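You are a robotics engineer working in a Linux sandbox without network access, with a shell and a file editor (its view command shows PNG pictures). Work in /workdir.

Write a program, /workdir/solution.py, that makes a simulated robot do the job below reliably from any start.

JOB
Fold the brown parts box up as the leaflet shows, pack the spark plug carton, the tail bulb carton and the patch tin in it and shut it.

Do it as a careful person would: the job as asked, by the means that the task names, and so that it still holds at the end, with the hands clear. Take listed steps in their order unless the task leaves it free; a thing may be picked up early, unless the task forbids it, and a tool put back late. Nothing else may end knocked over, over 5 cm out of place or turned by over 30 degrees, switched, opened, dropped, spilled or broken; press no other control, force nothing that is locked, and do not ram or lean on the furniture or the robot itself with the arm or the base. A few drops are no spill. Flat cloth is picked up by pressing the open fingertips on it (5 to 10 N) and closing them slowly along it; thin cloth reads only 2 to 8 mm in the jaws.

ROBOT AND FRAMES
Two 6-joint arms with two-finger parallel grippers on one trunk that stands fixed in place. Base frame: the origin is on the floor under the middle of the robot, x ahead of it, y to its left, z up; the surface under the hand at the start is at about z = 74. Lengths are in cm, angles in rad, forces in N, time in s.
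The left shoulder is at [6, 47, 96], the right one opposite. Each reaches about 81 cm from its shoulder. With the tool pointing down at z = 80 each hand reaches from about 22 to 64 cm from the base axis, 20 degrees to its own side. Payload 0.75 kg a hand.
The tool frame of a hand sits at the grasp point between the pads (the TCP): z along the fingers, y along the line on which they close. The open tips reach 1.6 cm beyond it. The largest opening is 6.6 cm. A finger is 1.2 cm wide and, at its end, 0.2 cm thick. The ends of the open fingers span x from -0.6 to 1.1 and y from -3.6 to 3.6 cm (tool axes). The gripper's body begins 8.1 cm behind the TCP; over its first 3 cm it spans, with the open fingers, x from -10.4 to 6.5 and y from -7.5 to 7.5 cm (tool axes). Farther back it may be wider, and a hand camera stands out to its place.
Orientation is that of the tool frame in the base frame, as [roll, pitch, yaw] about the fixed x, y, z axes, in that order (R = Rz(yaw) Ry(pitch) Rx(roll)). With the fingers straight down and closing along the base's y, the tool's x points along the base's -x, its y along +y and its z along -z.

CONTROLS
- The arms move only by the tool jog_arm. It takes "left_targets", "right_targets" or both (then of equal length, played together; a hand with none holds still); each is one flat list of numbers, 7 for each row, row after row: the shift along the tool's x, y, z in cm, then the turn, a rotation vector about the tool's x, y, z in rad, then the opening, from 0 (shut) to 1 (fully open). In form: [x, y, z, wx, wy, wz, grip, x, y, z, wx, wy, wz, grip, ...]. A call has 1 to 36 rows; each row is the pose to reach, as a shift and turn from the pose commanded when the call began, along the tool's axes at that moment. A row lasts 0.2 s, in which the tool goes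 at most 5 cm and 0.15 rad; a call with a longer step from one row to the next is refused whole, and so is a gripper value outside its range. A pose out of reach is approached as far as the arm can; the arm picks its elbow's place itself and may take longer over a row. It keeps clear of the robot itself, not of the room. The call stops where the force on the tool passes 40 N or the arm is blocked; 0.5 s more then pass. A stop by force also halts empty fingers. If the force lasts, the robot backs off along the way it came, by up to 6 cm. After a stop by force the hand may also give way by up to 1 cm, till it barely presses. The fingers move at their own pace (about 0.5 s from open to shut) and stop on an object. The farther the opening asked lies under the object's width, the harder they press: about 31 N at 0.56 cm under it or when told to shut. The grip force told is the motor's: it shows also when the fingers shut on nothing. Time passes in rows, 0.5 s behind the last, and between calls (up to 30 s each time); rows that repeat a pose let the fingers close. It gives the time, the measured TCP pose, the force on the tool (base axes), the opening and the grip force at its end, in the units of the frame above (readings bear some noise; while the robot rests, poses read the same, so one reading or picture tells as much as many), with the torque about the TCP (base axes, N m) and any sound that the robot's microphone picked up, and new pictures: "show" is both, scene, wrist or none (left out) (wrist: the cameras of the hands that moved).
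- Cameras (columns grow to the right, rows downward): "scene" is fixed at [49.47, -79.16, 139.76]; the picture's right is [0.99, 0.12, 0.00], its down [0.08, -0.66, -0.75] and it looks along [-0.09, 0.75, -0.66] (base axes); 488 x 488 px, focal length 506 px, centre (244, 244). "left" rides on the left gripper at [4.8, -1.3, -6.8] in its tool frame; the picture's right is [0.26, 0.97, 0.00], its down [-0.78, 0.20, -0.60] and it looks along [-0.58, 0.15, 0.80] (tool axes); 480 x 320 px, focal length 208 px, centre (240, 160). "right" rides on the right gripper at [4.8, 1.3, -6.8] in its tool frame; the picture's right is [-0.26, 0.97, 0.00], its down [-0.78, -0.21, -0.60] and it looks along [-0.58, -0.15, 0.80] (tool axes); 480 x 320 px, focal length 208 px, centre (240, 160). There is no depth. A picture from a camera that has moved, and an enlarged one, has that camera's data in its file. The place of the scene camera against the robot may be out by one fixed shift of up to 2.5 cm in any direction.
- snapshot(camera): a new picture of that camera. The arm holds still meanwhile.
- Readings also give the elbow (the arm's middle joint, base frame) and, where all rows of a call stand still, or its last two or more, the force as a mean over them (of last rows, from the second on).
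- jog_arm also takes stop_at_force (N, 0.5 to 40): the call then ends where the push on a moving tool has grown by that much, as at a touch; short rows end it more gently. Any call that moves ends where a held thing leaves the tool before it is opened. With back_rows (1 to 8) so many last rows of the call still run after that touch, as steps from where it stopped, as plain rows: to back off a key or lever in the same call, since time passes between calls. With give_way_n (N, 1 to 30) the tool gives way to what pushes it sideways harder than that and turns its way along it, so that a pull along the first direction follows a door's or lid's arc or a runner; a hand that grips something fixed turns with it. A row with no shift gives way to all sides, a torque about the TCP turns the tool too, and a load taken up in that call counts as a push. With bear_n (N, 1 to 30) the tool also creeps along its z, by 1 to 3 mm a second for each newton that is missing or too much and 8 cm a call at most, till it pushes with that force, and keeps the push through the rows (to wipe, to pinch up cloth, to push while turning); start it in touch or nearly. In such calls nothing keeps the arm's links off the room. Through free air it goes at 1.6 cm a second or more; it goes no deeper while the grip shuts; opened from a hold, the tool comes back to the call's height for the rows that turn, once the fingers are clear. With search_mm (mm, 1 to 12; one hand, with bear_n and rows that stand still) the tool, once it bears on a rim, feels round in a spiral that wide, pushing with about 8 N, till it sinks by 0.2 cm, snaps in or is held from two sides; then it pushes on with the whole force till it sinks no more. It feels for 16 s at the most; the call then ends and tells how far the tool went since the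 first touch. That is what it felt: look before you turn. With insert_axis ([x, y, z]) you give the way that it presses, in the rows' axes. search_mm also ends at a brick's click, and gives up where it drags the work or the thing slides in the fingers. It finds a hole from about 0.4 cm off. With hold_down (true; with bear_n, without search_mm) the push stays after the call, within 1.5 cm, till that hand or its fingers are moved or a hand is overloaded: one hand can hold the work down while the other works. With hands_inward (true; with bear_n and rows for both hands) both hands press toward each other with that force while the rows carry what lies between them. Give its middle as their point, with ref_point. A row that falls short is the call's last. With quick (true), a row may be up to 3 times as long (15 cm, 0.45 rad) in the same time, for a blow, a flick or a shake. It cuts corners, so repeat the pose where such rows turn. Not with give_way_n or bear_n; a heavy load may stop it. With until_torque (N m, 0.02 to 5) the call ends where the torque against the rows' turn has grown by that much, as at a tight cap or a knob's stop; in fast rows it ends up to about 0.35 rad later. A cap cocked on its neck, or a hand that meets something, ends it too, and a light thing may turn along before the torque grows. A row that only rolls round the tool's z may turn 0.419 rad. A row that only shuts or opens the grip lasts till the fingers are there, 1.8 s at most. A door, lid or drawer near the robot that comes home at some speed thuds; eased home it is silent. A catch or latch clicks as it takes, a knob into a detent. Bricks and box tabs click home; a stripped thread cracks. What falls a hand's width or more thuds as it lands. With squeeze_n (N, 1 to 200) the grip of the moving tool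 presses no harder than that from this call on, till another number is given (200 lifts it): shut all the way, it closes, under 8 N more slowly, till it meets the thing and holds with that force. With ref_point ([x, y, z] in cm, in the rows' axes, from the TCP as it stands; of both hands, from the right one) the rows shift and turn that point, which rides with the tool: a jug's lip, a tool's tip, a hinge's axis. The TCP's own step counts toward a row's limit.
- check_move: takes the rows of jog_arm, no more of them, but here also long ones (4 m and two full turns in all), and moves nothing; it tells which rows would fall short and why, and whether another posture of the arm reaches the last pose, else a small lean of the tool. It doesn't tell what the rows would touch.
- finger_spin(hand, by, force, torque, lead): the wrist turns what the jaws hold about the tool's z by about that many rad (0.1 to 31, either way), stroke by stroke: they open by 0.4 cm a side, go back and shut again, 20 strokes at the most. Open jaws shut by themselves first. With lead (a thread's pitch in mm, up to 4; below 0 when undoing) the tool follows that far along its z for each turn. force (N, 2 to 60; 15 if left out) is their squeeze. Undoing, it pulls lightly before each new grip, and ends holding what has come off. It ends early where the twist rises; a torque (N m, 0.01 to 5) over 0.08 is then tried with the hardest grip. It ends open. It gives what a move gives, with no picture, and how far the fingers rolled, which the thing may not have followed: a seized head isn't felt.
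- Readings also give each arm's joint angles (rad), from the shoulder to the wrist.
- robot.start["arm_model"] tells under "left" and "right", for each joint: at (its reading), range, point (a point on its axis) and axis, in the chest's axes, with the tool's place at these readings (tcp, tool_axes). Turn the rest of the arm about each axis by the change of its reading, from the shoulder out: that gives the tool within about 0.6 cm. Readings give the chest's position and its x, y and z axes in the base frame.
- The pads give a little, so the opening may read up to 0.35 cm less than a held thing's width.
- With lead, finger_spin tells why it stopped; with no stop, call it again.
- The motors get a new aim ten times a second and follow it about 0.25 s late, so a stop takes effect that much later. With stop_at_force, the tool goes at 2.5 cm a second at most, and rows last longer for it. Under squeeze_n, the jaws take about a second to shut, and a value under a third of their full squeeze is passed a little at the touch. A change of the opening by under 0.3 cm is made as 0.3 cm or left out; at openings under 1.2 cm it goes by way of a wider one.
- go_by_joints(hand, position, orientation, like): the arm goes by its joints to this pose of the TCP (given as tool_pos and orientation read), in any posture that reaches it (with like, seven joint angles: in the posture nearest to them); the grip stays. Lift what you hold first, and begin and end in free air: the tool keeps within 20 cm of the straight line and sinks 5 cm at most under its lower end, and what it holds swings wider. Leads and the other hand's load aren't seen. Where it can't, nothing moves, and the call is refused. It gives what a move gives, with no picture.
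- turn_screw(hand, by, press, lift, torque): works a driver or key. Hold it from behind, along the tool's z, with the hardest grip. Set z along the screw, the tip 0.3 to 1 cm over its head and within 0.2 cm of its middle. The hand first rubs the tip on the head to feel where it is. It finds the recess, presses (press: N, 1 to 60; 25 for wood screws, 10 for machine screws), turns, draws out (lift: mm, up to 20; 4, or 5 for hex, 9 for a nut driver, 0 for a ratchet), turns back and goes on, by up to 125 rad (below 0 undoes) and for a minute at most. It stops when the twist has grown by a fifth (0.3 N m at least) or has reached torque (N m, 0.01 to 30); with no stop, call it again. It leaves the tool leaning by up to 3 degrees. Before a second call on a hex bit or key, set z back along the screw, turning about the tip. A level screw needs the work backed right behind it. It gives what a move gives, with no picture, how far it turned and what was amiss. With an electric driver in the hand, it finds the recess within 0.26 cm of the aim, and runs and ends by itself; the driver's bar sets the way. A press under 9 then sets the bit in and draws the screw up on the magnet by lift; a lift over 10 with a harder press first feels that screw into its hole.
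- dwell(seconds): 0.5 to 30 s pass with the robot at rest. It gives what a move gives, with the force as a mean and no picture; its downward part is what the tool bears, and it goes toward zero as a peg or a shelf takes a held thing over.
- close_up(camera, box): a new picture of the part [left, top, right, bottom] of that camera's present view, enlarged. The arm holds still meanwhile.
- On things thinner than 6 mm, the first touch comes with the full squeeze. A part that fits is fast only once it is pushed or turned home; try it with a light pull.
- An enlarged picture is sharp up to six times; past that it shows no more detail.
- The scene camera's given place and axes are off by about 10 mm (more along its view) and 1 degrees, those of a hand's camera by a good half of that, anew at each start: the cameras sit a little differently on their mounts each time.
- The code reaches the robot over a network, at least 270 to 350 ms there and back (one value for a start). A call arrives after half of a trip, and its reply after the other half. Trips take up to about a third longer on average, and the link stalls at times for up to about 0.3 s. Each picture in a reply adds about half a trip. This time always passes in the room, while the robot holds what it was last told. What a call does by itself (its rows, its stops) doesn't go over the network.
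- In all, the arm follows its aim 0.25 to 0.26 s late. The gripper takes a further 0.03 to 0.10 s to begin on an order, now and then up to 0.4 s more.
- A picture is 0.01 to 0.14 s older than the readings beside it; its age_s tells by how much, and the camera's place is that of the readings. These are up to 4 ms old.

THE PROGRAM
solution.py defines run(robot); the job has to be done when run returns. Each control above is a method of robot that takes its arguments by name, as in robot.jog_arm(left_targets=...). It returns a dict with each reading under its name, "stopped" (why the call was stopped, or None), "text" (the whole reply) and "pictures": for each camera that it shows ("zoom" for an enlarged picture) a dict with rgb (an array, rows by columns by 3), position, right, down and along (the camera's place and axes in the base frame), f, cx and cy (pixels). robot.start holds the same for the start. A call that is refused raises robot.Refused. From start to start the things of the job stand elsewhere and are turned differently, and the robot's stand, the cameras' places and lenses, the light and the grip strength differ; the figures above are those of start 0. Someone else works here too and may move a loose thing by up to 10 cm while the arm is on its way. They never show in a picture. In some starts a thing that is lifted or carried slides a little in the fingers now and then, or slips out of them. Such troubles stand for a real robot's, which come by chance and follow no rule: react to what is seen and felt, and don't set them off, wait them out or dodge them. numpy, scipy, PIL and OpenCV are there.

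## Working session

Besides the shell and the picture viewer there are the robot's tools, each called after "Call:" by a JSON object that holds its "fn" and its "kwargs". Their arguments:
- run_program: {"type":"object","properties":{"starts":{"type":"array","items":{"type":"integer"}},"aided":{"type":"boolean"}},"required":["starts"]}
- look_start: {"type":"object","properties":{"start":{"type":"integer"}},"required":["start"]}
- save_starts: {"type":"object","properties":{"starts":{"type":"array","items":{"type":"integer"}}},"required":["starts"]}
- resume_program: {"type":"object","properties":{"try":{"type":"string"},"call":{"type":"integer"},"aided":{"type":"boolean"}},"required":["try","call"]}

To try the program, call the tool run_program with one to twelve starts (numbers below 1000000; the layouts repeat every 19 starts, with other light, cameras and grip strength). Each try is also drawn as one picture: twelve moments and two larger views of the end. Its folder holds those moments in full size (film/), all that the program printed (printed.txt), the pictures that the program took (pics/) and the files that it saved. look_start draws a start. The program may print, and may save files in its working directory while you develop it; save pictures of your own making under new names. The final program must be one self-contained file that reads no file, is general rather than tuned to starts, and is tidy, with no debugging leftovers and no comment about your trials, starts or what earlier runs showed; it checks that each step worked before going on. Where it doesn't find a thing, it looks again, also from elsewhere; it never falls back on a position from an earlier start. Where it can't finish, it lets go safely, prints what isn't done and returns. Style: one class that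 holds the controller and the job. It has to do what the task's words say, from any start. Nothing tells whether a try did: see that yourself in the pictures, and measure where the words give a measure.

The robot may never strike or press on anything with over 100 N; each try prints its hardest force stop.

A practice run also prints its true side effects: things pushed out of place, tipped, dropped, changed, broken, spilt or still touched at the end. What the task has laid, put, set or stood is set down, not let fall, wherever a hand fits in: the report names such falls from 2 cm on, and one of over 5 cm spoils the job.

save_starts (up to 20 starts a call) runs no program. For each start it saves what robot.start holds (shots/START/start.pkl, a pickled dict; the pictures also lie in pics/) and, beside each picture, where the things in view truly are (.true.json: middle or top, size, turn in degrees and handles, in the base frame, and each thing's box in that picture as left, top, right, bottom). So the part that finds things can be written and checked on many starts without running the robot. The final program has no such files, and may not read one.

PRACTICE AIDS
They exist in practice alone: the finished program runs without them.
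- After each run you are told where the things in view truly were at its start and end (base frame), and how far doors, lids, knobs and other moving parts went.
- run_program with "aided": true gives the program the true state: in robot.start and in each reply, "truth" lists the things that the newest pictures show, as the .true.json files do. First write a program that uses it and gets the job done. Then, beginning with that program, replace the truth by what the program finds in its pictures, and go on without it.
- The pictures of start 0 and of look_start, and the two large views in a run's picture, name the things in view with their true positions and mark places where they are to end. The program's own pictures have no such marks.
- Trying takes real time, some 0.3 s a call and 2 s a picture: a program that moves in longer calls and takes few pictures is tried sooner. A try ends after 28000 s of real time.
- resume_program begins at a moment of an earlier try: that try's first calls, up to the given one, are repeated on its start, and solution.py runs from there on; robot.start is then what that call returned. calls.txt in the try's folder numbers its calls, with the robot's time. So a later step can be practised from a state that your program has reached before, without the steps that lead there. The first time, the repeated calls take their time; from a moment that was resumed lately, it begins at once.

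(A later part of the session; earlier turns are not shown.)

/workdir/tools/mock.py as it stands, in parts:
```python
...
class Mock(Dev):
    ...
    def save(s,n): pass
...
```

Call:
{"fn": "run_program", "kwargs": {"starts": [700,701,702,703,704,705,706,707,708,709,710,711], "aided": false}}

```text
start 700: the program ran to its end; ended at 1741 s after 699 calls; force stops 0; side effects: none; picture: runs/107_start700/film.png
truly, at the start (base frame, cm): brown parts box middle [44.5, 13.0, 74.1], turned 140.0 degrees; spark plug carton middle [65.4, 31.8, 75.2], turned -155.0 degrees; brown parts box inside top [44.4, 12.9, 74.3], turned 140.0 degrees; tail bulb carton middle [61.4, 39.3, 75.3], turned -46.0 degrees; patch tin middle [58.2, -23.3, 75.0], turned 128.0 degrees; brown parts box right front ear middle [41.6, 28.7, 74.1], turned to -0.0 degrees (shut 90.0, open 0.0); brown parts box right side middle [35.1, 20.8, 74.1], turned to 0.0 degrees (shut 90.0, open 0.0); brown parts box front wall middle [51.0, 20.9, 74.1], turned to -0.0 degrees (shut 90.0, open 0.0); brown parts box wall top middle [52.8, 23.1, 74.1], turned to -0.0 degrees (shut 90.0, open 0.0); brown parts box right back ear middle [28.6, 13.0, 74.1], turned to 0.0 degrees (shut 90.0, open 0.0); brown parts box inner wall middle [54.7, 25.3, 74.1], turned to -0.0 degrees (shut 90.0, open 0.0); brown parts box lid middle [31.8, -2.3, 74.1], turned to -0.0 degrees (shut 90.0, open 0.0); brown parts box lid flap middle [25.9, -9.5, 74.1], turned to 0.0 degrees (shut 90.0, open 0.0); brown parts box right lid wing middle [23.0, 4.5, 74.1], turned to 0.0 degrees (shut 90.0, open 0.0); brown parts box back wall middle [38.0, 5.1, 74.1], turned to -0.0 degrees (shut 90.0, open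 0.0); brown parts box left lid wing middle [40.2, -9.7, 74.1], turned to 0.0 degrees (shut 90.0, open 0.0)
truly, at the end (base frame, cm): brown parts box wall top middle [40.4, 7.7, 79.3], turned to 80.8 degrees (shut 90.0, open 0.0)
truly, parts that move: brown parts box right front ear turns from 90 (shut) to 0 (open) degrees: -0 at the start, -35.5 to 151.8 on the way, 89.6 at the end; brown parts box right side turns from 90 (shut) to 0 (open) degrees: 0 at the start, 0 to 148.5 on the way, 89.2 at the end; brown parts box front wall turns from 90 (shut) to 0 (open) degrees: -0 at the start, -2 to 90.6 on the way, 89.5 at the end; brown parts box wall top turns from 90 (shut) to 0 (open) degrees: -0 at the start, -0.1 to 97.4 on the way, 80.8 at the end; brown parts box right back ear turns from 90 (shut) to 0 (open) degrees: 0 at the start, -35.4 to 150.8 on the way, 89.8 at the end; brown parts box inner wall turns from 90 (shut) to 0 (open) degrees: -0 at the start, -1.3 to 105.7 on the way, 98.3 at the end; brown parts box lid turns from 90 (shut) to 0 (open) degrees: -0 at the start, -0.9 to 90.2 on the way, 90.2 at the end; brown parts box lid flap turns from 90 (shut) to 0 (open) degrees: 0 at the start, 0 to 109.2 on the way, 90 at the end
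The box is folded, packed and shut.

start 701: the program ran to its end; ended at 1870 s after 766 calls; force stops 0; side effects: none; picture: runs/107_start701/film.png
truly, at the start (base frame, cm): brown parts box middle [39.6, 4.1, 74.1], turned -160.0 degrees; spark plug carton middle [32.5, 31.2, 75.2], turned 96.0 degrees; brown parts box inside top [39.6, 4.0, 74.3], turned -160.0 degrees; tail bulb carton middle [46.8, 35.1, 75.3], turned -47.0 degrees; patch tin middle [33.7, -30.9, 75.0], turned 126.0 degrees; brown parts box right back ear middle [31.5, -9.5, 74.1], turned to 0.0 degrees (shut 90.0, open 0.0); brown parts box back wall middle [43.0, -5.5, 74.1], turned to -0.0 degrees (shut 90.0, open 0.0); brown parts box right side middle [28.1, 0.1, 74.1], turned to 0.0 degrees (shut 90.0, open 0.0); brown parts box right lid wing middle [35.8, -18.7, 74.1], turned to 0.0 degrees (shut 90.0, open 0.0); brown parts box left front ear middle [47.7, 17.9, 74.1], turned to -0.0 degrees (shut 90.0, open 0.0); brown parts box lid middle [46.2, -14.6, 74.1], turned to 0.0 degrees (shut 90.0, open 0.0); brown parts box inner wall middle [34.3, 19.2, 74.1], turned to -0.0 degrees (shut 90.0, open 0.0); brown parts box wall top middle [35.2, 16.5, 74.1], turned to -0.0 degrees (shut 90.0, open 0.0); brown parts box right front ear middle [24.7, 9.7, 74.1], turned to -0.0 degrees (shut 90.0, open 0.0); brown parts box front wall middle [36.2, 13.8, 74.1], turned to -0.0 degrees (shut 90.0, open 0.0); brown parts box lid flap middle [49.3, -23.4, 74.1], turned to 0.0 degrees (shut 90.0, open 0.0)
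truly, at the end (base frame, cm): brown parts box wall top middle [40.5, 7.8, 79.3], turned to 79.8 degrees (shut 90.0, open 0.0)
truly, parts that move: brown parts box right back ear turns from 90 (shut) to 0 (open) degrees: 0 at the start, -39.8 to 152.3 on the way, 89.6 at the end; brown parts box back wall turns from 90 (shut) to 0 (open) degrees: -0 at the start, -1.6 to 90.5 on the way, 89.6 at the end; brown parts box right side turns from 90 (shut) to 0 (open) degrees: 0 at the start, 0 to 149.7 on the way, 89.8 at the end; brown parts box right lid wing turns from 90 (shut) to 0 (open) degrees: 0 at the start, 0 to 158.5 on the way, 93.5 at the end; brown parts box left front ear turns from 90 (shut) to 0 (open) degrees: -0 at the start, -25.7 to 150.7 on the way, 89.6 at the end; brown parts box lid turns from 90 (shut) to 0 (open) degrees: 0 at the start, -0.5 to 92.3 on the way, 92.3 at the end; brown parts box inner wall turns from 90 (shut) to 0 (open) degrees: -0 at the start, -1.3 to 108.8 on the way, 99.2 at the end; brown parts box wall top turns from 90 (shut) to 0 (open) degrees: -0 at the start, -0 to 97.6 on the way, 79.8 at the end
The box is folded, packed and shut.

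start 702: the program ran to its end; ended at 2080 s after 843 calls; force stops 1, the hardest at 40 N; side effects: none; picture: runs/107_start702/film.png
truly, at the start (base frame, cm): brown parts box middle [45.6, 20.7, 74.1], turned 167.0 degrees; spark plug carton middle [69.8, 33.7, 75.2], turned -106.0 degrees; brown parts box inside top [45.6, 20.6, 74.3], turned 167.0 degrees; tail bulb carton middle [50.7, 45.6, 75.3], turned -37.0 degrees; patch tin middle [47.0, -32.1, 75.0], turned -114.0 degrees; brown parts box inner wall middle [49.1, 36.3, 74.1], turned to -0.0 degrees (shut 90.0, open 0.0); brown parts box wall top middle [48.5, 33.5, 74.1], turned to -0.0 degrees (shut 90.0, open 0.0); brown parts box front wall middle [47.9, 30.7, 74.1], turned to -0.0 degrees (shut 90.0, open 0.0); brown parts box right front ear middle [36.0, 33.4, 74.1], turned to -0.0 degrees (shut 90.0, open 0.0); brown parts box left front ear middle [59.8, 28.0, 74.1], turned to -0.0 degrees (shut 90.0, open 0.0); brown parts box right side middle [33.7, 23.4, 74.1], turned to -0.0 degrees (shut 90.0, open 0.0); brown parts box right lid wing middle [30.3, 3.5, 74.1], turned to 0.0 degrees (shut 90.0, open 0.0); brown parts box left side middle [57.5, 18.0, 74.1], turned to 0.0 degrees (shut 90.0, open 0.0); brown parts box lid flap middle [39.1, -7.7, 74.1], turned to 0.0 degrees (shut 90.0, open 0.0); brown parts box lid middle [41.2, 1.3, 74.1], turned to -0.0 degrees (shut 90.0, open 0.0); brown parts box right back ear middle [31.5, 13.5, 74.1], turned to 0.0 degrees (shut 90.0, open 0.0)
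truly, at the end (base frame, cm): brown parts box wall top middle [40.8, 7.0, 79.3], turned to 86.0 degrees (shut 90.0, open 0.0)
truly, parts that move: brown parts box inner wall turns from 90 (shut) to 0 (open) degrees: -0 at the start, -0 to 107.7 on the way, 93.2 at the end; brown parts box wall top turns from 90 (shut) to 0 (open) degrees: -0 at the start, -0.2 to 97.2 on the way, 86 at the end; brown parts box front wall turns from 90 (shut) to 0 (open) degrees: -0 at the start, -1.7 to 90.6 on the way, 89.4 at the end; brown parts box right front ear turns from 90 (shut) to 0 (open) degrees: -0 at the start, -53.1 to 151.6 on the way, 89.6 at the end; brown parts box left front ear turns from 90 (shut) to 0 (open) degrees: -0 at the start, -28.6 to 150.3 on the way, 89.6 at the end; brown parts box right side turns from 90 (shut) to 0 (open) degrees: -0 at the start, -0 to 153 on the way, 89.9 at the end; brown parts box right lid wing turns from 90 (shut) to 0 (open) degrees: 0 at the start, 0 to 162.8 on the way, 96.7 at the end; brown parts box left side turns from 90 (shut) to 0 (open) degrees: 0 at the start, 0 to 146.6 on the way, 89.3 at the end
The box is folded, packed and shut.

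start 703: the program ran to its end; ended at 1888 s after 758 calls; force stops 0; side effects: none; picture: runs/107_start703/film.png
truly, at the start (base frame, cm): brown parts box middle [41.0, 0.5, 74.1], turned 140.0 degrees; spark plug carton middle [34.9, 30.4, 75.2], turned -156.0 degrees; brown parts box inside top [40.9, 0.3, 74.3], turned 140.0 degrees; tail bulb carton middle [50.9, 29.5, 75.3], turned -24.0 degrees; patch tin middle [48.5, -41.0, 75.0], turned -18.0 degrees; brown parts box right front ear middle [38.1, 16.1, 74.1], turned to -0.0 degrees (shut 90.0, open 0.0); brown parts box right side middle [31.6, 8.3, 74.1], turned to 0.0 degrees (shut 90.0, open 0.0); brown parts box back wall middle [34.4, -7.4, 74.1], turned to -0.0 degrees (shut 90.0, open 0.0); brown parts box lid middle [28.2, -14.9, 74.1], turned to -0.0 degrees (shut 90.0, open 0.0); brown parts box front wall middle [47.5, 8.3, 74.1], turned to -0.0 degrees (shut 90.0, open 0.0); brown parts box wall top middle [49.4, 10.5, 74.1], turned to -0.0 degrees (shut 90.0, open 0.0); brown parts box inner wall middle [51.2, 12.7, 74.1], turned to -0.0 degrees (shut 90.0, open 0.0); brown parts box left lid wing middle [36.6, -22.2, 74.1], turned to 0.0 degrees (shut 90.0, open 0.0); brown parts box left back ear middle [43.9, -15.2, 74.1], turned to 0.0 degrees (shut 90.0, open 0.0); brown parts box lid flap middle [22.3, -22.0, 74.1], turned to 0.0 degrees (shut 90.0, open 0.0); brown parts box right lid wing middle [19.5, -8.0, 74.1], turned to 0.0 degrees (shut 90.0, open 0.0)
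truly, at the end (base frame, cm): brown parts box back wall middle [40.8, -7.5, 76.7], turned to 88.1 degrees (shut 90.0, open 0.0); brown parts box right side middle [31.3, 0.4, 76.7], turned to 89.8 degrees (shut 90.0, open 0.0); brown parts box lid middle [40.9, -0.4, 79.0], turned to 94.2 degrees (shut 90.0, open 0.0)
truly, parts that move: brown parts box right front ear turns from 90 (shut) to 0 (open) degrees: -0 at the start, -43.8 to 151.9 on the way, 89.6 at the end; brown parts box right side turns from 90 (shut) to 0 (open) degrees: 0 at the start, 0 to 150.6 on the way, 89.8 at the end; brown parts box back wall turns from 90 (shut) to 0 (open) degrees: -0 at the start, -2 to 90.5 on the way, 88.1 at the end; brown parts box lid turns from 90 (shut) to 0 (open) degrees: -0 at the start, -0.8 to 94.2 on the way, 94.2 at the end; brown parts box front wall turns from 90 (shut) to 0 (open) degrees: -0 at the start, -1.7 to 90.5 on the way, 89.5 at the end; brown parts box wall top turns from 90 (shut) to 0 (open) degrees: -0 at the start, -0.1 to 97.2 on the way, 81.5 at the end; brown parts box inner wall turns from 90 (shut) to 0 (open) degrees: -0 at the start, -1.2 to 106.2 on the way, 97.6 at the end; brown parts box left lid wing turns from 90 (shut) to 0 (open) degrees: 0 at the start, 0 to 159.4 on the way, 94.3 at the end
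The box is folded, packed and shut.

start 704: the program ran to its end; ended at 1811 s after 766 calls; force stops 0; side effects: none; picture: runs/107_start704/film.png
truly, at the start (base frame, cm): brown parts box middle [41.2, -0.1, 74.1], turned 144.0 degrees; spark plug carton middle [30.3, 32.7, 75.2], turned -140.0 degrees; brown parts box inside top [41.1, -0.2, 74.3], turned 144.0 degrees; tail bulb carton middle [44.2, 29.4, 75.3], turned 157.0 degrees; patch tin middle [42.1, -42.8, 75.0], turned -33.0 degrees; brown parts box back wall middle [35.2, -8.3, 74.1], turned to -0.0 degrees (shut 90.0, open 0.0); brown parts box lid middle [29.4, -16.1, 74.1], turned to -0.0 degrees (shut 90.0, open 0.0); brown parts box left lid wing middle [38.2, -23.0, 74.1], turned to 0.0 degrees (shut 90.0, open 0.0); brown parts box left back ear middle [45.0, -15.5, 74.1], turned to 0.0 degrees (shut 90.0, open 0.0); brown parts box right front ear middle [37.5, 15.4, 74.1], turned to -0.0 degrees (shut 90.0, open 0.0); brown parts box lid flap middle [23.9, -23.6, 74.1], turned to 0.0 degrees (shut 90.0, open 0.0); brown parts box right side middle [31.4, 7.2, 74.1], turned to 0.0 degrees (shut 90.0, open 0.0); brown parts box left side middle [51.1, -7.3, 74.1], turned to 0.0 degrees (shut 90.0, open 0.0); brown parts box front wall middle [47.3, 8.2, 74.1], turned to -0.0 degrees (shut 90.0, open 0.0); brown parts box wall top middle [49.0, 10.5, 74.1], turned to -0.0 degrees (shut 90.0, open 0.0); brown parts box inner wall middle [50.7, 12.8, 74.1], turned to -0.0 degrees (shut 90.0, open 0.0)
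truly, at the end (base frame, cm): brown parts box wall top middle [40.5, 6.7, 79.3], turned to 81.1 degrees (shut 90.0, open 0.0)
truly, parts that move: brown parts box back wall turns from 90 (shut) to 0 (open) degrees: -0 at the start, -1.5 to 90.5 on the way, 90.3 at the end; brown parts box lid turns from 90 (shut) to 0 (open) degrees: -0 at the start, -0.4 to 91 on the way, 91 at the end; brown parts box left lid wing turns from 90 (shut) to 0 (open) degrees: 0 at the start, 0 to 157.2 on the way, 93 at the end; brown parts box left back ear turns from 90 (shut) to 0 (open) degrees: 0 at the start, -26.6 to 150.7 on the way, 89.8 at the end; brown parts box right front ear turns from 90 (shut) to 0 (open) degrees: -0 at the start, -32.5 to 151.7 on the way, 89.6 at the end; brown parts box lid flap turns from 90 (shut) to 0 (open) degrees: 0 at the start, 0 to 111.5 on the way, 89.3 at the end; brown parts box right side turns from 90 (shut) to 0 (open) degrees: 0 at the start, 0 to 147.9 on the way, 89.3 at the end; brown parts box left side turns from 90 (shut) to 0 (open) degrees: 0 at the start, 0 to 145.8 on the way, 89.3 at the end
The box is folded, packed and shut.

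start 705: the program ran to its end; ended at 1738 s after 703 calls; force stops 0; side effects: none; picture: runs/107_start705/film.png
truly, at the start (base frame, cm): brown parts box middle [46.4, 1.6, 74.1], turned 13.0 degrees; spark plug carton middle [28.2, 33.7, 75.2], turned 90.0 degrees; brown parts box inside top [46.3, 1.7, 74.3], turned 13.0 degrees; tail bulb carton middle [45.5, 43.5, 75.3], turned -152.0 degrees; patch tin middle [27.2, -21.5, 75.0], turned 177.0 degrees; brown parts box lid flap middle [39.8, 30.0, 74.1], turned to 0.0 degrees (shut 90.0, open 0.0); brown parts box lid middle [41.9, 21.0, 74.1], turned to 0.0 degrees (shut 90.0, open 0.0); brown parts box right lid wing middle [52.7, 23.8, 74.1], turned to 0.0 degrees (shut 90.0, open 0.0); brown parts box left lid wing middle [30.9, 18.8, 74.1], turned to 0.0 degrees (shut 90.0, open 0.0); brown parts box back wall middle [44.1, 11.5, 74.1], turned to -0.0 degrees (shut 90.0, open 0.0); brown parts box right back ear middle [56.0, 14.2, 74.1], turned to 0.0 degrees (shut 90.0, open 0.0); brown parts box left side middle [34.5, -1.2, 74.1], turned to 0.0 degrees (shut 90.0, open 0.0); brown parts box left front ear middle [36.8, -11.2, 74.1], turned to -0.0 degrees (shut 90.0, open 0.0); brown parts box left back ear middle [32.2, 8.7, 74.1], turned to 0.0 degrees (shut 90.0, open 0.0); brown parts box front wall middle [48.7, -8.4, 74.1], turned to -0.0 degrees (shut 90.0, open 0.0); brown parts box right side middle [58.3, 4.3, 74.1], turned to 0.0 degrees (shut 90.0, open 0.0)
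truly, at the end (base frame, cm): brown parts box middle [41.2, -0.1, 74.1], turned 0.0 degrees; brown parts box left front ear middle [34.5, -7.5, 76.7], turned to 89.6 degrees (shut 90.0, open 0.0)
truly, parts that move: brown parts box lid flap turns from 90 (shut) to 0 (open) degrees: 0 at the start, 0 to 107.1 on the way, 85.2 at the end; brown parts box lid turns from 90 (shut) to 0 (open) degrees: 0 at the start, -0.7 to 94.5 on the way, 94.5 at the end; brown parts box right lid wing turns from 90 (shut) to 0 (open) degrees: 0 at the start, 0 to 158.7 on the way, 93.8 at the end; brown parts box left lid wing turns from 90 (shut) to 0 (open) degrees: 0 at the start, 0 to 157.5 on the way, 91.8 at the end; brown parts box back wall turns from 90 (shut) to 0 (open) degrees: -0 at the start, -1.5 to 90.5 on the way, 87.7 at the end; brown parts box right back ear turns from 90 (shut) to 0 (open) degrees: 0 at the start, -31.7 to 150.3 on the way, 89.5 at the end; brown parts box left side turns from 90 (shut) to 0 (open) degrees: 0 at the start, 0 to 149.2 on the way, 89.9 at the end; brown parts box left front ear turns from 90 (shut) to 0 (open) degrees: -0 at the start, -38 to 151.3 on the way, 89.6 at the end
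The box is folded, packed and shut.

start 706: the program ran to its end; ended at 1836 s after 729 calls; force stops 0; side effects: none; picture: runs/107_start706/film.png
truly, at the start (base frame, cm): brown parts box middle [45.1, 3.0, 74.1], turned -168.0 degrees; spark plug carton middle [37.4, 37.3, 75.2], turned -154.0 degrees; brown parts box inside top [45.2, 2.8, 74.3], turned -168.0 degrees; tail bulb carton middle [46.9, 32.5, 75.3], turned -95.0 degrees; patch tin middle [31.0, -23.9, 75.0], turned 3.0 degrees; brown parts box right side middle [33.2, 0.5, 74.1], turned to 0.0 degrees (shut 90.0, open 0.0); brown parts box right back ear middle [35.2, -9.4, 74.1], turned to 0.0 degrees (shut 90.0, open 0.0); brown parts box right front ear middle [31.1, 10.6, 74.1], turned to -0.0 degrees (shut 90.0, open 0.0); brown parts box inner wall middle [41.9, 18.6, 74.1], turned to -0.0 degrees (shut 90.0, open 0.0); brown parts box wall top middle [42.5, 15.8, 74.1], turned to -0.0 degrees (shut 90.0, open 0.0); brown parts box front wall middle [43.1, 13.0, 74.1], turned to -0.0 degrees (shut 90.0, open 0.0); brown parts box back wall middle [47.2, -7.1, 74.1], turned to -0.0 degrees (shut 90.0, open 0.0); brown parts box right lid wing middle [38.3, -19.1, 74.1], turned to 0.0 degrees (shut 90.0, open 0.0); brown parts box left front ear middle [55.0, 15.4, 74.1], turned to -0.0 degrees (shut 90.0, open 0.0); brown parts box lid middle [49.1, -16.6, 74.1], turned to 0.0 degrees (shut 90.0, open 0.0); brown parts box left side middle [57.1, 5.4, 74.1], turned to 0.0 degrees (shut 90.0, open 0.0)
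truly, at the end (base frame, cm): brown parts box middle [40.5, 0.0, 74.1], turned 179.0 degrees; brown parts box back wall middle [40.4, -7.6, 76.7], turned to 90.2 degrees (shut 90.0, open 0.0); brown parts box right lid wing middle [31.5, -0.1, 77.2], turned to 97.0 degrees (shut 90.0, open 0.0); brown parts box right side middle [30.8, 0.1, 76.7], turned to 89.3 degrees (shut 90.0, open 0.0); brown parts box lid middle [40.5, -0.5, 79.1], turned to 91.0 degrees (shut 90.0, open 0.0); brown parts box right front ear middle [33.8, 7.4, 76.7], turned to 89.6 degrees (shut 90.0, open 0.0); brown parts box wall top middle [40.5, 7.4, 79.3], turned to 83.6 degrees (shut 90.0, open 0.0)
truly, parts that move: brown parts box right side turns from 90 (shut) to 0 (open) degrees: 0 at the start, 0 to 145.2 on the way, 89.3 at the end; brown parts box right back ear turns from 90 (shut) to 0 (open) degrees: 0 at the start, -25 to 151.7 on the way, 89.7 at the end; brown parts box right front ear turns from 90 (shut) to 0 (open) degrees: -0 at the start, -25 to 151.6 on the way, 89.6 at the end; brown parts box inner wall turns from 90 (shut) to 0 (open) degrees: -0 at the start, -0 to 106.6 on the way, 95.6 at the end; brown parts box wall top turns from 90 (shut) to 0 (open) degrees: -0 at the start, -0 to 97.3 on the way, 83.6 at the end; brown parts box front wall turns from 90 (shut) to 0 (open) degrees: -0 at the start, -2.1 to 90.5 on the way, 89.5 at the end; brown parts box back wall turns from 90 (shut) to 0 (open) degrees: -0 at the start, -1.8 to 90.5 on the way, 90.2 at the end; brown parts box right lid wing turns from 90 (shut) to 0 (open) degrees: 0 at the start, 0 to 164.6 on the way, 97 at the end
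The box is folded, packed and shut.

start 707: the program ran to its end; ended at 1778 s after 733 calls; force stops 0; side effects: none; picture: runs/107_start707/film.png
truly, at the start (base frame, cm): brown parts box middle [46.8, 9.3, 74.1], turned 155.0 degrees; spark plug carton middle [33.9, 34.6, 75.2], turned 39.0 degrees; brown parts box inside top [46.8, 9.2, 74.3], turned 155.0 degrees; tail bulb carton middle [43.3, 35.3, 75.3], turned -34.0 degrees; patch tin middle [54.6, -27.4, 75.0], turned -180.0 degrees; brown parts box right front ear middle [40.1, 23.7, 74.1], turned to -0.0 degrees (shut 90.0, open 0.0); brown parts box right side middle [35.8, 14.5, 74.1], turned to 0.0 degrees (shut 90.0, open 0.0); brown parts box inner wall middle [53.6, 23.8, 74.1], turned to -0.0 degrees (shut 90.0, open 0.0); brown parts box wall top middle [52.4, 21.2, 74.1], turned to -0.0 degrees (shut 90.0, open 0.0); brown parts box front wall middle [51.1, 18.6, 74.1], turned to -0.0 degrees (shut 90.0, open 0.0); brown parts box right lid wing middle [28.2, -4.4, 74.1], turned to 0.0 degrees (shut 90.0, open 0.0); brown parts box right back ear middle [31.5, 5.2, 74.1], turned to 0.0 degrees (shut 90.0, open 0.0); brown parts box lid middle [38.4, -8.8, 74.1], turned to 0.0 degrees (shut 90.0, open 0.0); brown parts box lid flap middle [34.6, -17.2, 74.1], turned to 0.0 degrees (shut 90.0, open 0.0); brown parts box back wall middle [42.5, 0.0, 74.1], turned to -0.0 degrees (shut 90.0, open 0.0); brown parts box left front ear middle [62.2, 13.5, 74.1], turned to -0.0 degrees (shut 90.0, open 0.0)
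truly, at the end (base frame, cm): brown parts box wall top middle [40.3, 8.1, 79.3], turned to 80.6 degrees (shut 90.0, open 0.0)
truly, parts that move: brown parts box right front ear turns from 90 (shut) to 0 (open) degrees: -0 at the start, -42.5 to 152.2 on the way, 89.6 at the end; brown parts box right side turns from 90 (shut) to 0 (open) degrees: 0 at the start, 0 to 150.3 on the way, 89.8 at the end; brown parts box inner wall turns from 90 (shut) to 0 (open) degrees: -0 at the start, -0 to 108.5 on the way, 98.4 at the end; brown parts box wall top turns from 90 (shut) to 0 (open) degrees: -0 at the start, -0.1 to 97.4 on the way, 80.6 at the end; brown parts box front wall turns from 90 (shut) to 0 (open) degrees: -0 at the start, -2.6 to 90.6 on the way, 89.5 at the end; brown parts box right lid wing turns from 90 (shut) to 0 (open) degrees: 0 at the start, 0 to 162.5 on the way, 95.2 at the end; brown parts box right back ear turns from 90 (shut) to 0 (open) degrees: 0 at the start, -42.4 to 151.6 on the way, 89.5 at the end; brown parts box lid turns from 90 (shut) to 0 (open) degrees: 0 at the start, -0.8 to 93 on the way, 93 at the end
The box is folded, packed and shut.

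start 708: the program ran to its end; ended at 1722 s after 682 calls; force stops 0; side effects: none; picture: runs/107_start708/film.png
truly, at the start (base frame, cm): brown parts box middle [44.8, 17.2, 74.1], turned 150.0 degrees; brown parts box inside top [44.7, 17.0, 74.3], turned 150.0 degrees; tail bulb carton middle [54.2, 43.1, 75.3], turned -140.0 degrees; patch tin middle [48.5, -29.6, 75.0], turned -14.0 degrees; brown parts box right lid wing middle [25.0, 5.2, 74.1], turned to 0.0 degrees (shut 90.0, open 0.0); brown parts box lid middle [34.9, -0.1, 74.1], turned to 0.0 degrees (shut 90.0, open 0.0); brown parts box lid flap middle [30.2, -8.1, 74.1], turned to 0.0 degrees (shut 90.0, open 0.0); brown parts box back wall middle [39.7, 8.3, 74.1], turned to -0.0 degrees (shut 90.0, open 0.0); brown parts box right back ear middle [29.2, 14.5, 74.1], turned to 0.0 degrees (shut 90.0, open 0.0); brown parts box left lid wing middle [44.4, -5.9, 74.1], turned to 0.0 degrees (shut 90.0, open 0.0); brown parts box left back ear middle [50.3, 2.3, 74.1], turned to 0.0 degrees (shut 90.0, open 0.0); brown parts box right front ear middle [39.4, 32.1, 74.1], turned to -0.0 degrees (shut 90.0, open 0.0); brown parts box right side middle [34.2, 23.3, 74.1], turned to 0.0 degrees (shut 90.0, open 0.0); brown parts box wall top middle [51.4, 28.5, 74.1], turned to -0.0 degrees (shut 90.0, open 0.0); brown parts box front wall middle [49.9, 26.0, 74.1], turned to -0.0 degrees (shut 90.0, open 0.0); brown parts box inner wall middle [52.8, 31.0, 74.1], turned to -0.0 degrees (shut 90.0, open 0.0)
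truly, at the end (base frame, cm): brown parts box middle [40.9, 0.6, 74.1], turned -179.0 degrees; brown parts box right front ear middle [34.1, 7.8, 76.7], turned to 89.6 degrees (shut 90.0, open 0.0); brown parts box wall top middle [40.8, 7.9, 79.3], turned to 80.2 degrees (shut 90.0, open 0.0)
truly, parts that move: brown parts box right lid wing turns from 90 (shut) to 0 (open) degrees: 0 at the start, 0 to 156.5 on the way, 91.6 at the end; brown parts box lid turns from 90 (shut) to 0 (open) degrees: 0 at the start, -0.6 to 93.7 on the way, 93.7 at the end; brown parts box lid flap turns from 90 (shut) to 0 (open) degrees: 0 at the start, 0 to 108.5 on the way, 86.1 at the end; brown parts box back wall turns from 90 (shut) to 0 (open) degrees: -0 at the start, -1.8 to 90.5 on the way, 87.6 at the end; brown parts box right back ear turns from 90 (shut) to 0 (open) degrees: 0 at the start, -40 to 150.2 on the way, 89.5 at the end; brown parts box left lid wing turns from 90 (shut) to 0 (open) degrees: 0 at the start, 0 to 157.9 on the way, 93.7 at the end; brown parts box left back ear turns from 90 (shut) to 0 (open) degrees: 0 at the start, -30.6 to 148.7 on the way, 89.5 at the end; brown parts box right front ear turns from 90 (shut) to 0 (open) degrees: -0 at the start, -40.1 to 150.7 on the way, 89.6 at the end
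The box is folded, packed and shut.

start 709: the program ran to its end; ended at 2031 s after 818 calls; force stops 0; side effects: none; picture: runs/107_start709/film.png
truly, at the start (base frame, cm): brown parts box middle [47.3, 9.0, 74.1], turned 149.0 degrees; spark plug carton middle [37.5, 33.4, 75.2], turned 68.0 degrees; brown parts box inside top [47.2, 8.8, 74.3], turned 149.0 degrees; tail bulb carton middle [57.8, 36.0, 75.3], turned 88.0 degrees; patch tin middle [50.1, -28.6, 75.0], turned -137.0 degrees; brown parts box right front ear middle [42.0, 24.0, 74.1], turned to -0.0 degrees (shut 90.0, open 0.0); brown parts box inner wall middle [55.4, 22.7, 74.1], turned to -0.0 degrees (shut 90.0, open 0.0); brown parts box wall top middle [54.0, 20.3, 74.1], turned to -0.0 degrees (shut 90.0, open 0.0); brown parts box right side middle [36.8, 15.2, 74.1], turned to 0.0 degrees (shut 90.0, open 0.0); brown parts box front wall middle [52.5, 17.8, 74.1], turned to -0.0 degrees (shut 90.0, open 0.0); brown parts box right lid wing middle [27.4, -2.8, 74.1], turned to 0.0 degrees (shut 90.0, open 0.0); brown parts box lid middle [37.2, -8.2, 74.1], turned to 0.0 degrees (shut 90.0, open 0.0); brown parts box right back ear middle [31.6, 6.4, 74.1], turned to 0.0 degrees (shut 90.0, open 0.0); brown parts box lid flap middle [32.5, -16.2, 74.1], turned to 0.0 degrees (shut 90.0, open 0.0); brown parts box back wall middle [42.1, 0.2, 74.1], turned to -0.0 degrees (shut 90.0, open 0.0); brown parts box left lid wing middle [46.6, -14.1, 74.1], turned to 0.0 degrees (shut 90.0, open 0.0)
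truly, at the end (base frame, cm): brown parts box middle [40.9, 0.1, 74.1], turned -179.0 degrees
truly, parts that move: brown parts box right front ear turns from 90 (shut) to 0 (open) degrees: -0 at the start, -30.2 to 151.5 on the way, 89.6 at the end; brown parts box inner wall turns from 90 (shut) to 0 (open) degrees: -0 at the start, -0.2 to 106 on the way, 94.4 at the end; brown parts box wall top turns from 90 (shut) to 0 (open) degrees: -0 at the start, -0.7 to 89.7 on the way, 84.7 at the end; brown parts box right side turns from 90 (shut) to 0 (open) degrees: 0 at the start, 0 to 147.4 on the way, 89.5 at the end; brown parts box front wall turns from 90 (shut) to 0 (open) degrees: -0 at the start, -1.9 to 90.6 on the way, 89.5 at the end; brown parts box right lid wing turns from 90 (shut) to 0 (open) degrees: 0 at the start, 0 to 160 on the way, 93.5 at the end; brown parts box lid turns from 90 (shut) to 0 (open) degrees: 0 at the start, -1.4 to 92.2 on the way, 92.2 at the end; brown parts box right back ear turns from 90 (shut) to 0 (open) degrees: 0 at the start, -30.1 to 150.8 on the way, 89.7 at the end
The box is folded, packed and shut.

start 710: the program ran to its end; ended at 1767 s after 698 calls; force stops 0; side effects: none; picture: runs/107_start710/film.png
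truly, at the start (base frame, cm): brown parts box middle [39.2, 11.3, 74.1], turned -149.0 degrees; spark plug carton middle [32.6, 51.9, 75.2], turned 81.0 degrees; brown parts box inside top [39.3, 11.1, 74.3], turned -149.0 degrees; tail bulb carton middle [59.4, 38.6, 75.3], turned 76.0 degrees; patch tin middle [42.4, -25.3, 75.0], turned -12.0 degrees; brown parts box right back ear middle [33.9, -3.7, 74.1], turned to 0.0 degrees (shut 90.0, open 0.0); brown parts box right side middle [28.7, 5.1, 74.1], turned to 0.0 degrees (shut 90.0, open 0.0); brown parts box right lid wing middle [39.9, -11.8, 74.1], turned to 0.0 degrees (shut 90.0, open 0.0); brown parts box back wall middle [44.4, 2.5, 74.1], turned to -0.0 degrees (shut 90.0, open 0.0); brown parts box lid middle [49.4, -5.9, 74.1], turned to 0.0 degrees (shut 90.0, open 0.0); brown parts box right front ear middle [23.5, 13.9, 74.1], turned to -0.0 degrees (shut 90.0, open 0.0); brown parts box lid flap middle [54.1, -13.8, 74.1], turned to 0.0 degrees (shut 90.0, open 0.0); brown parts box front wall middle [34.0, 20.1, 74.1], turned to -0.0 degrees (shut 90.0, open 0.0); brown parts box left back ear middle [54.9, 8.7, 74.1], turned to 0.0 degrees (shut 90.0, open 0.0); brown parts box inner wall middle [31.1, 25.0, 74.1], turned to -0.0 degrees (shut 90.0, open 0.0); brown parts box left lid wing middle [59.1, -0.5, 74.1], turned to 0.0 degrees (shut 90.0, open 0.0)
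truly, at the end (base frame, cm): brown parts box middle [40.3, 0.9, 74.1], turned -179.0 degrees
truly, parts that move: brown parts box right back ear turns from 90 (shut) to 0 (open) degrees: 0 at the start, -42.6 to 151.4 on the way, 89.6 at the end; brown parts box right side turns from 90 (shut) to 0 (open) degrees: 0 at the start, 0 to 150.4 on the way, 90.1 at the end; brown parts box right lid wing turns from 90 (shut) to 0 (open) degrees: 0 at the start, 0 to 163.7 on the way, 97.3 at the end; brown parts box back wall turns from 90 (shut) to 0 (open) degrees: -0 at the start, -1.8 to 90.5 on the way, 90 at the end; brown parts box lid turns from 90 (shut) to 0 (open) degrees: 0 at the start, -0.7 to 90.8 on the way, 90.8 at the end; brown parts box right front ear turns from 90 (shut) to 0 (open) degrees: -0 at the start, -42.6 to 150.9 on the way, 89.6 at the end; brown parts box lid flap turns from 90 (shut) to 0 (open) degrees: 0 at the start, 0 to 107.4 on the way, 89.4 at the end; brown parts box front wall turns from 90 (shut) to 0 (open) degrees: -0 at the start, -3.1 to 90.5 on the way, 89.5 at the end
The box is folded, packed and shut.

start 711: the program ran to its end; ended at 1731 s after 704 calls; force stops 0; side effects: none; picture: runs/107_start711/film.png
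truly, at the start (base frame, cm): brown parts box middle [41.2, -2.0, 74.1], turned -157.0 degrees; spark plug carton middle [38.1, 38.7, 75.2], turned 15.0 degrees; brown parts box inside top [41.3, -2.2, 74.3], turned -157.0 degrees; tail bulb carton middle [47.7, 28.5, 75.3], turned -175.0 degrees; patch tin middle [49.1, -41.9, 75.0], turned 65.0 degrees; brown parts box inner wall middle [35.0, 12.7, 74.1], turned to -0.0 degrees (shut 90.0, open 0.0); brown parts box wall top middle [36.1, 10.1, 74.1], turned to -0.0 degrees (shut 90.0, open 0.0); brown parts box right side middle [29.9, -6.8, 74.1], turned to 0.0 degrees (shut 90.0, open 0.0); brown parts box left front ear middle [48.5, 12.1, 74.1], turned to -0.0 degrees (shut 90.0, open 0.0); brown parts box front wall middle [37.2, 7.4, 74.1], turned to -0.0 degrees (shut 90.0, open 0.0); brown parts box right back ear middle [33.9, -16.1, 74.1], turned to 0.0 degrees (shut 90.0, open 0.0); brown parts box back wall middle [45.1, -11.5, 74.1], turned to -0.0 degrees (shut 90.0, open 0.0); brown parts box right front ear middle [26.0, 2.7, 74.1], turned to -0.0 degrees (shut 90.0, open 0.0); brown parts box right lid wing middle [38.7, -25.0, 74.1], turned to 0.0 degrees (shut 90.0, open 0.0); brown parts box left side middle [52.5, 2.7, 74.1], turned to 0.0 degrees (shut 90.0, open 0.0); brown parts box lid middle [48.9, -20.4, 74.1], turned to 0.0 degrees (shut 90.0, open 0.0)
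truly, at the end (base frame, cm): brown parts box back wall middle [40.5, -6.7, 76.7], turned to 90.2 degrees (shut 90.0, open 0.0); brown parts box right lid wing middle [31.3, 0.6, 77.0], turned to 92.6 degrees (shut 90.0, open 0.0); brown parts box right side middle [30.7, 0.8, 76.7], turned to 89.8 degrees (shut 90.0, open 0.0); brown parts box lid middle [40.4, 0.5, 79.0], turned to 91.9 degrees (shut 90.0, open 0.0); brown parts box wall top middle [40.3, 8.3, 79.3], turned to 84.1 degrees (shut 90.0, open 0.0); brown parts box front wall middle [40.3, 8.7, 76.7], turned to 89.5 degrees (shut 90.0, open 0.0)
truly, parts that move: brown parts box inner wall turns from 90 (shut) to 0 (open) degrees: -0 at the start, -1.3 to 109 on the way, 95 at the end; brown parts box wall top turns from 90 (shut) to 0 (open) degrees: -0 at the start, -0.2 to 97.2 on the way, 84.1 at the end; brown parts box right side turns from 90 (shut) to 0 (open) degrees: 0 at the start, 0 to 150.2 on the way, 89.8 at the end; brown parts box left front ear turns from 90 (shut) to 0 (open) degrees: -0 at the start, -17.8 to 148.8 on the way, 89.6 at the end; brown parts box front wall turns from 90 (shut) to 0 (open) degrees: -0 at the start, -2.1 to 90.6 on the way, 89.5 at the end; brown parts box right back ear turns from 90 (shut) to 0 (open) degrees: 0 at the start, -41.9 to 150.3 on the way, 89.7 at the end; brown parts box back wall turns from 90 (shut) to 0 (open) degrees: -0 at the start, -1.7 to 90.5 on the way, 90.2 at the end; brown parts box right front ear turns from 90 (shut) to 0 (open) degrees: -0 at the start, -42 to 151.3 on the way, 89.6 at the end
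The box is folded, packed and shut.
```

```bash
cd /workdir; cp -r src src_107; cp solution.py sol_107.py; cat > tools/ends.py <<'E'
# ends.py RUNPREFIX out : for each try, the hand picture with the most of all three colours, and the last enlarged scene picture
import sys,glob,os,cv2,numpy as np
from PIL import Image,ImageDraw
tiles=[]
for r in sorted(glob.glob(f'/workdir/runs/{sys.argv[1]}_*')):
    fs=sorted((f for f in glob.glob(r+'/pics/*.png')),key=lambda f:int(os.path.basename(f).split('_')[0]))
    z=[f for f in fs if f.endswith('zoom.png')]
    def score(f):
        h,s,v=cv2.split(cv2.cvtColor(np.array(Image.open(f).convert('RGB')),cv2.COLOR_RGB2HSV))
        return min(((h>=a)&(h<=b)&(s>c)&(v>50)).sum() for a,b,c in((55,88,70),(100,120,110),(20,34,170)))
    late=z[-9:]; sc=[score(f) for f in late]; best=[f for f,s in zip(late,sc) if s>.5*max(sc)][-1]
    for f in (best,z[-1]):
        im=Image.open(f).convert('RGB'); w,h=im.size; im=im.crop((w*.12,h*.15,w*.88,h*.91)).resize((262,262)); ImageDraw.Draw(im).text((2,2),r[-3:]+' '+os.path.basename(f),fill=(255,255,0)); tiles.append(im)
W=6; out=Image.new('RGB',(262*W,262*((len(tiles)+W-1)//W)))
for i,t in enumerate(tiles): out.paste(t,(262*(i%W),262*(i//W)))
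out.save(sys.argv[2])
E
python3 tools/ends.py 107 /tmp/m.png
```

```text
(no output)
```

View /tmp/m.png

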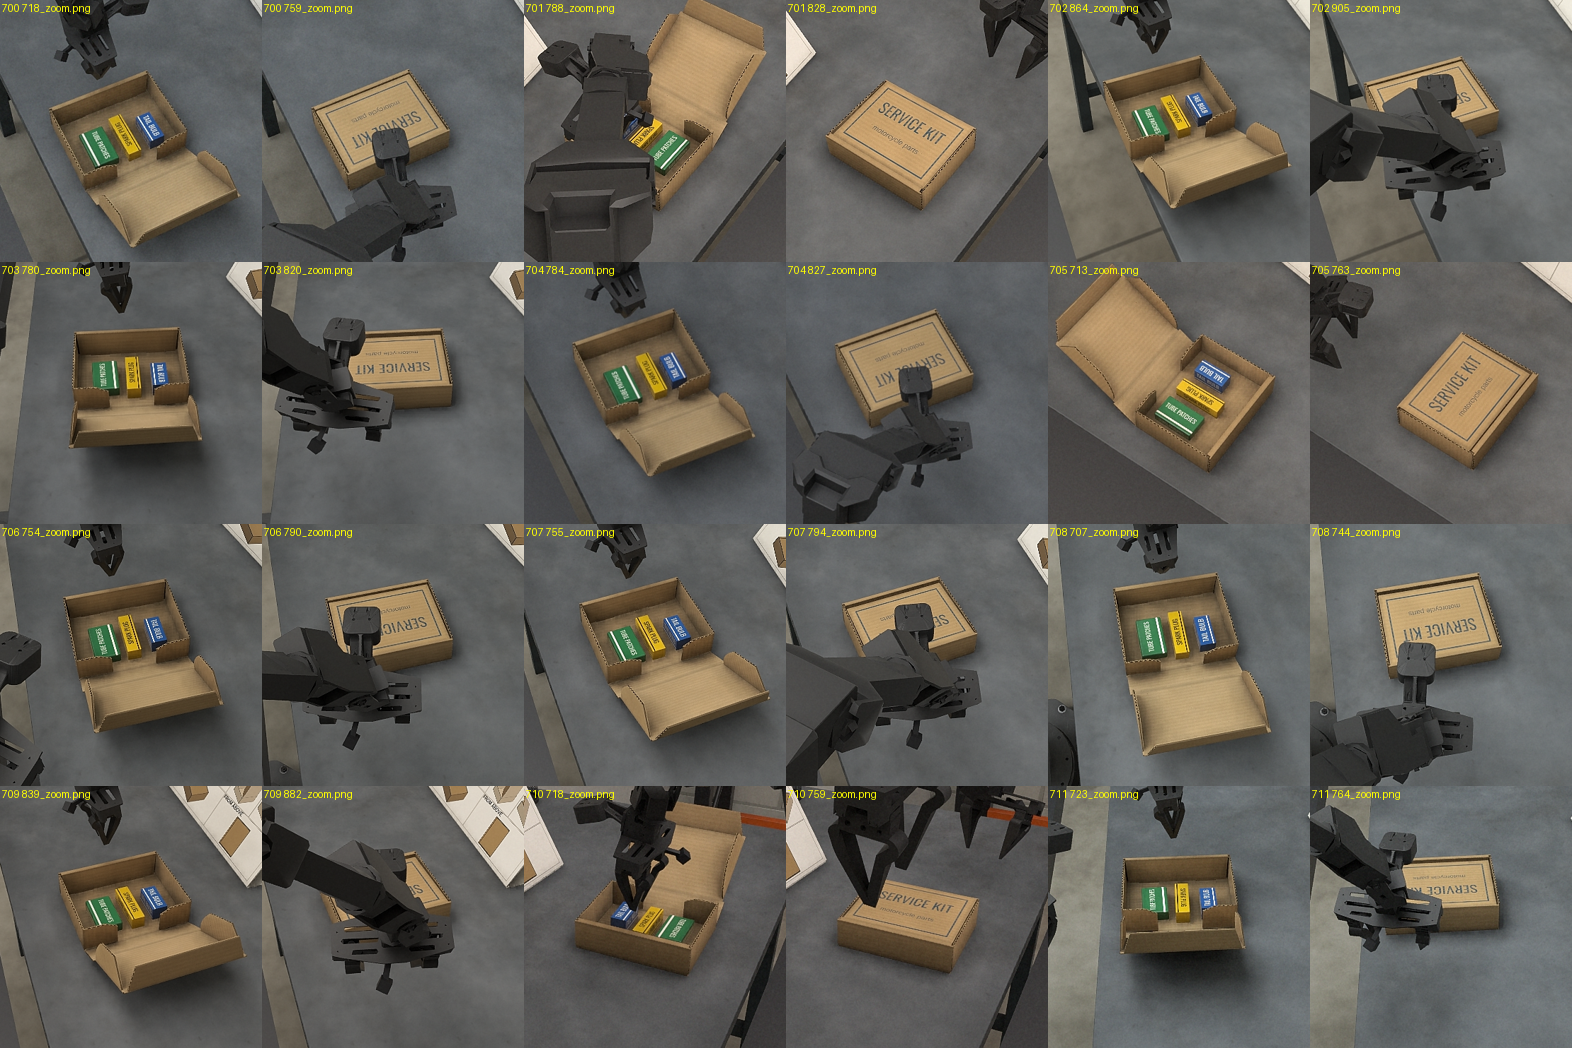

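View /workdir/runs/107_start702/film.png

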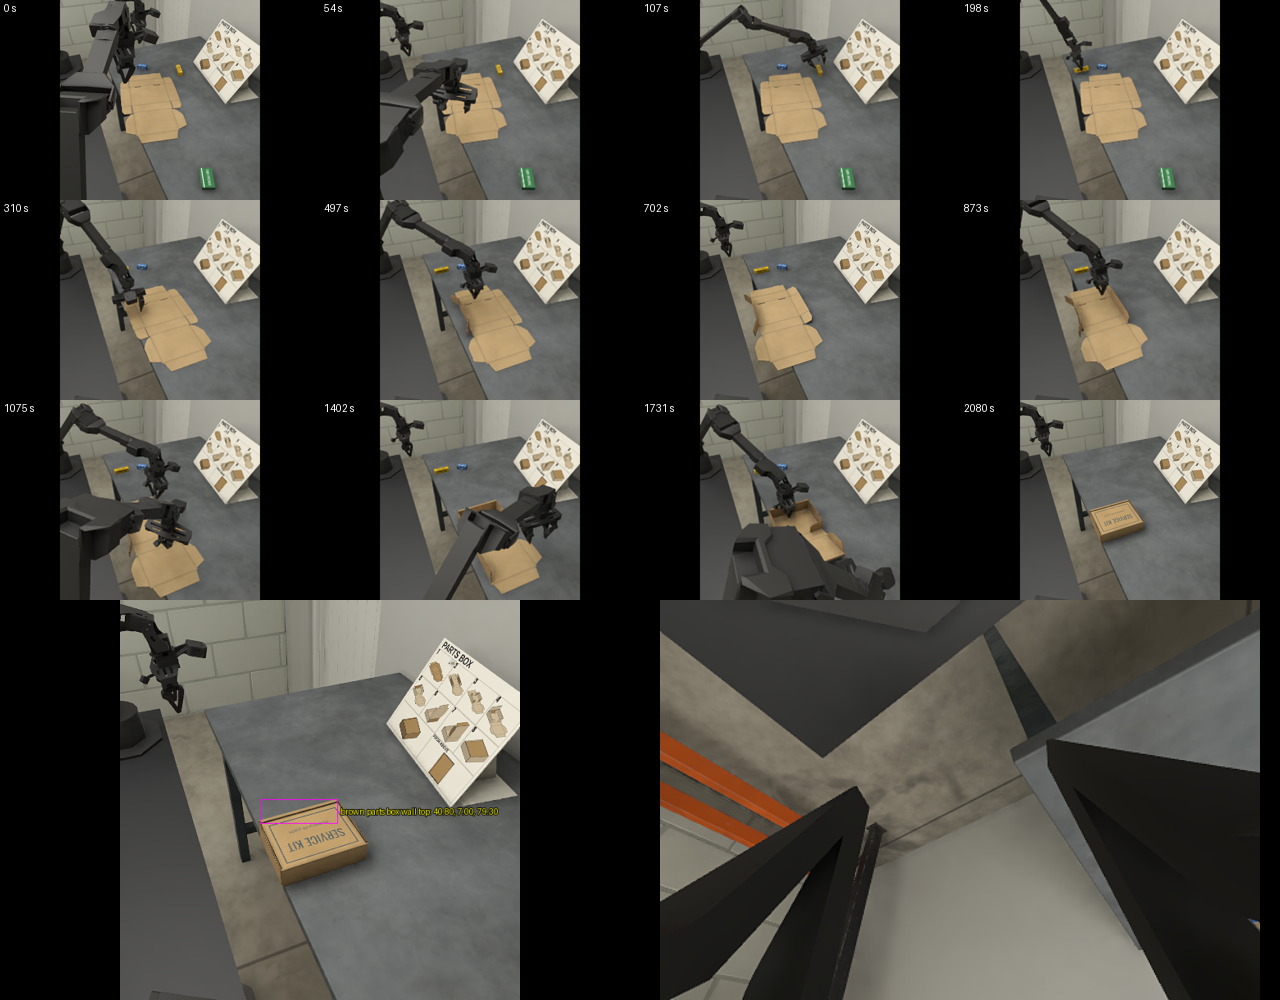

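```bash
cd /workdir; cmp solution.py sol_107.py && echo same; wc -l solution.py; python3 -m py_compile solution.py && echo compiles; ls; grep -n -i -E "open\(|pickle|truth|imwrite|\.save\(" solution.py | head; cat tools/ends.py
```

```text
same
1554 solution.py
compiles
__pycache__
dev
pics
runs
shots
sol_107.py
solution.py
src
src_105
src_107
src_before_anchor
start0
tools
# ends.py RUNPREFIX out : for each try, the hand picture with the most of all three colours, and the last enlarged scene picture
import sys,glob,os,cv2,numpy as np
from PIL import Image,ImageDraw
tiles=[]
for r in sorted(glob.glob(f'/workdir/runs/{sys.argv[1]}_*')):
    fs=sorted((f for f in glob.glob(r+'/pics/*.png')),key=lambda f:int(os.path.basename(f).split('_')[0]))
    z=[f for f in fs if f.endswith('zoom.png')]
    def score(f):
        h,s,v=cv2.split(cv2.cvtColor(np.array(Image.open(f).convert('RGB')),cv2.COLOR_RGB2HSV))
        return min(((h>=a)&(h<=b)&(s>c)&(v>50)).sum() for a,b,c in((55,88,70),(100,120,110),(20,34,170)))
    late=z[-9:]; sc=[score(f) for f in late]; best=[f for f,s in zip(late,sc) if s>.5*max(sc)][-1]
    for f in (best,z[-1]):
        im=Image.open(f).convert('RGB'); w,h=im.size; im=im.crop((w*.12,h*.15,w*.88,h*.91)).resize((262,262)); ImageDraw.Draw(im).text((2,2),r[-3:]+' '+os.path.basename(f),fill=(255,255,0)); tiles.append(im)
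W=6; out=Image.new('RGB',(262*W,262*((len(tiles)+W-1)//W)))
for i,t in enumerate(tiles): out.paste(t,(262*(i%W),262*(i//W)))
out.save(sys.argv[2])
```

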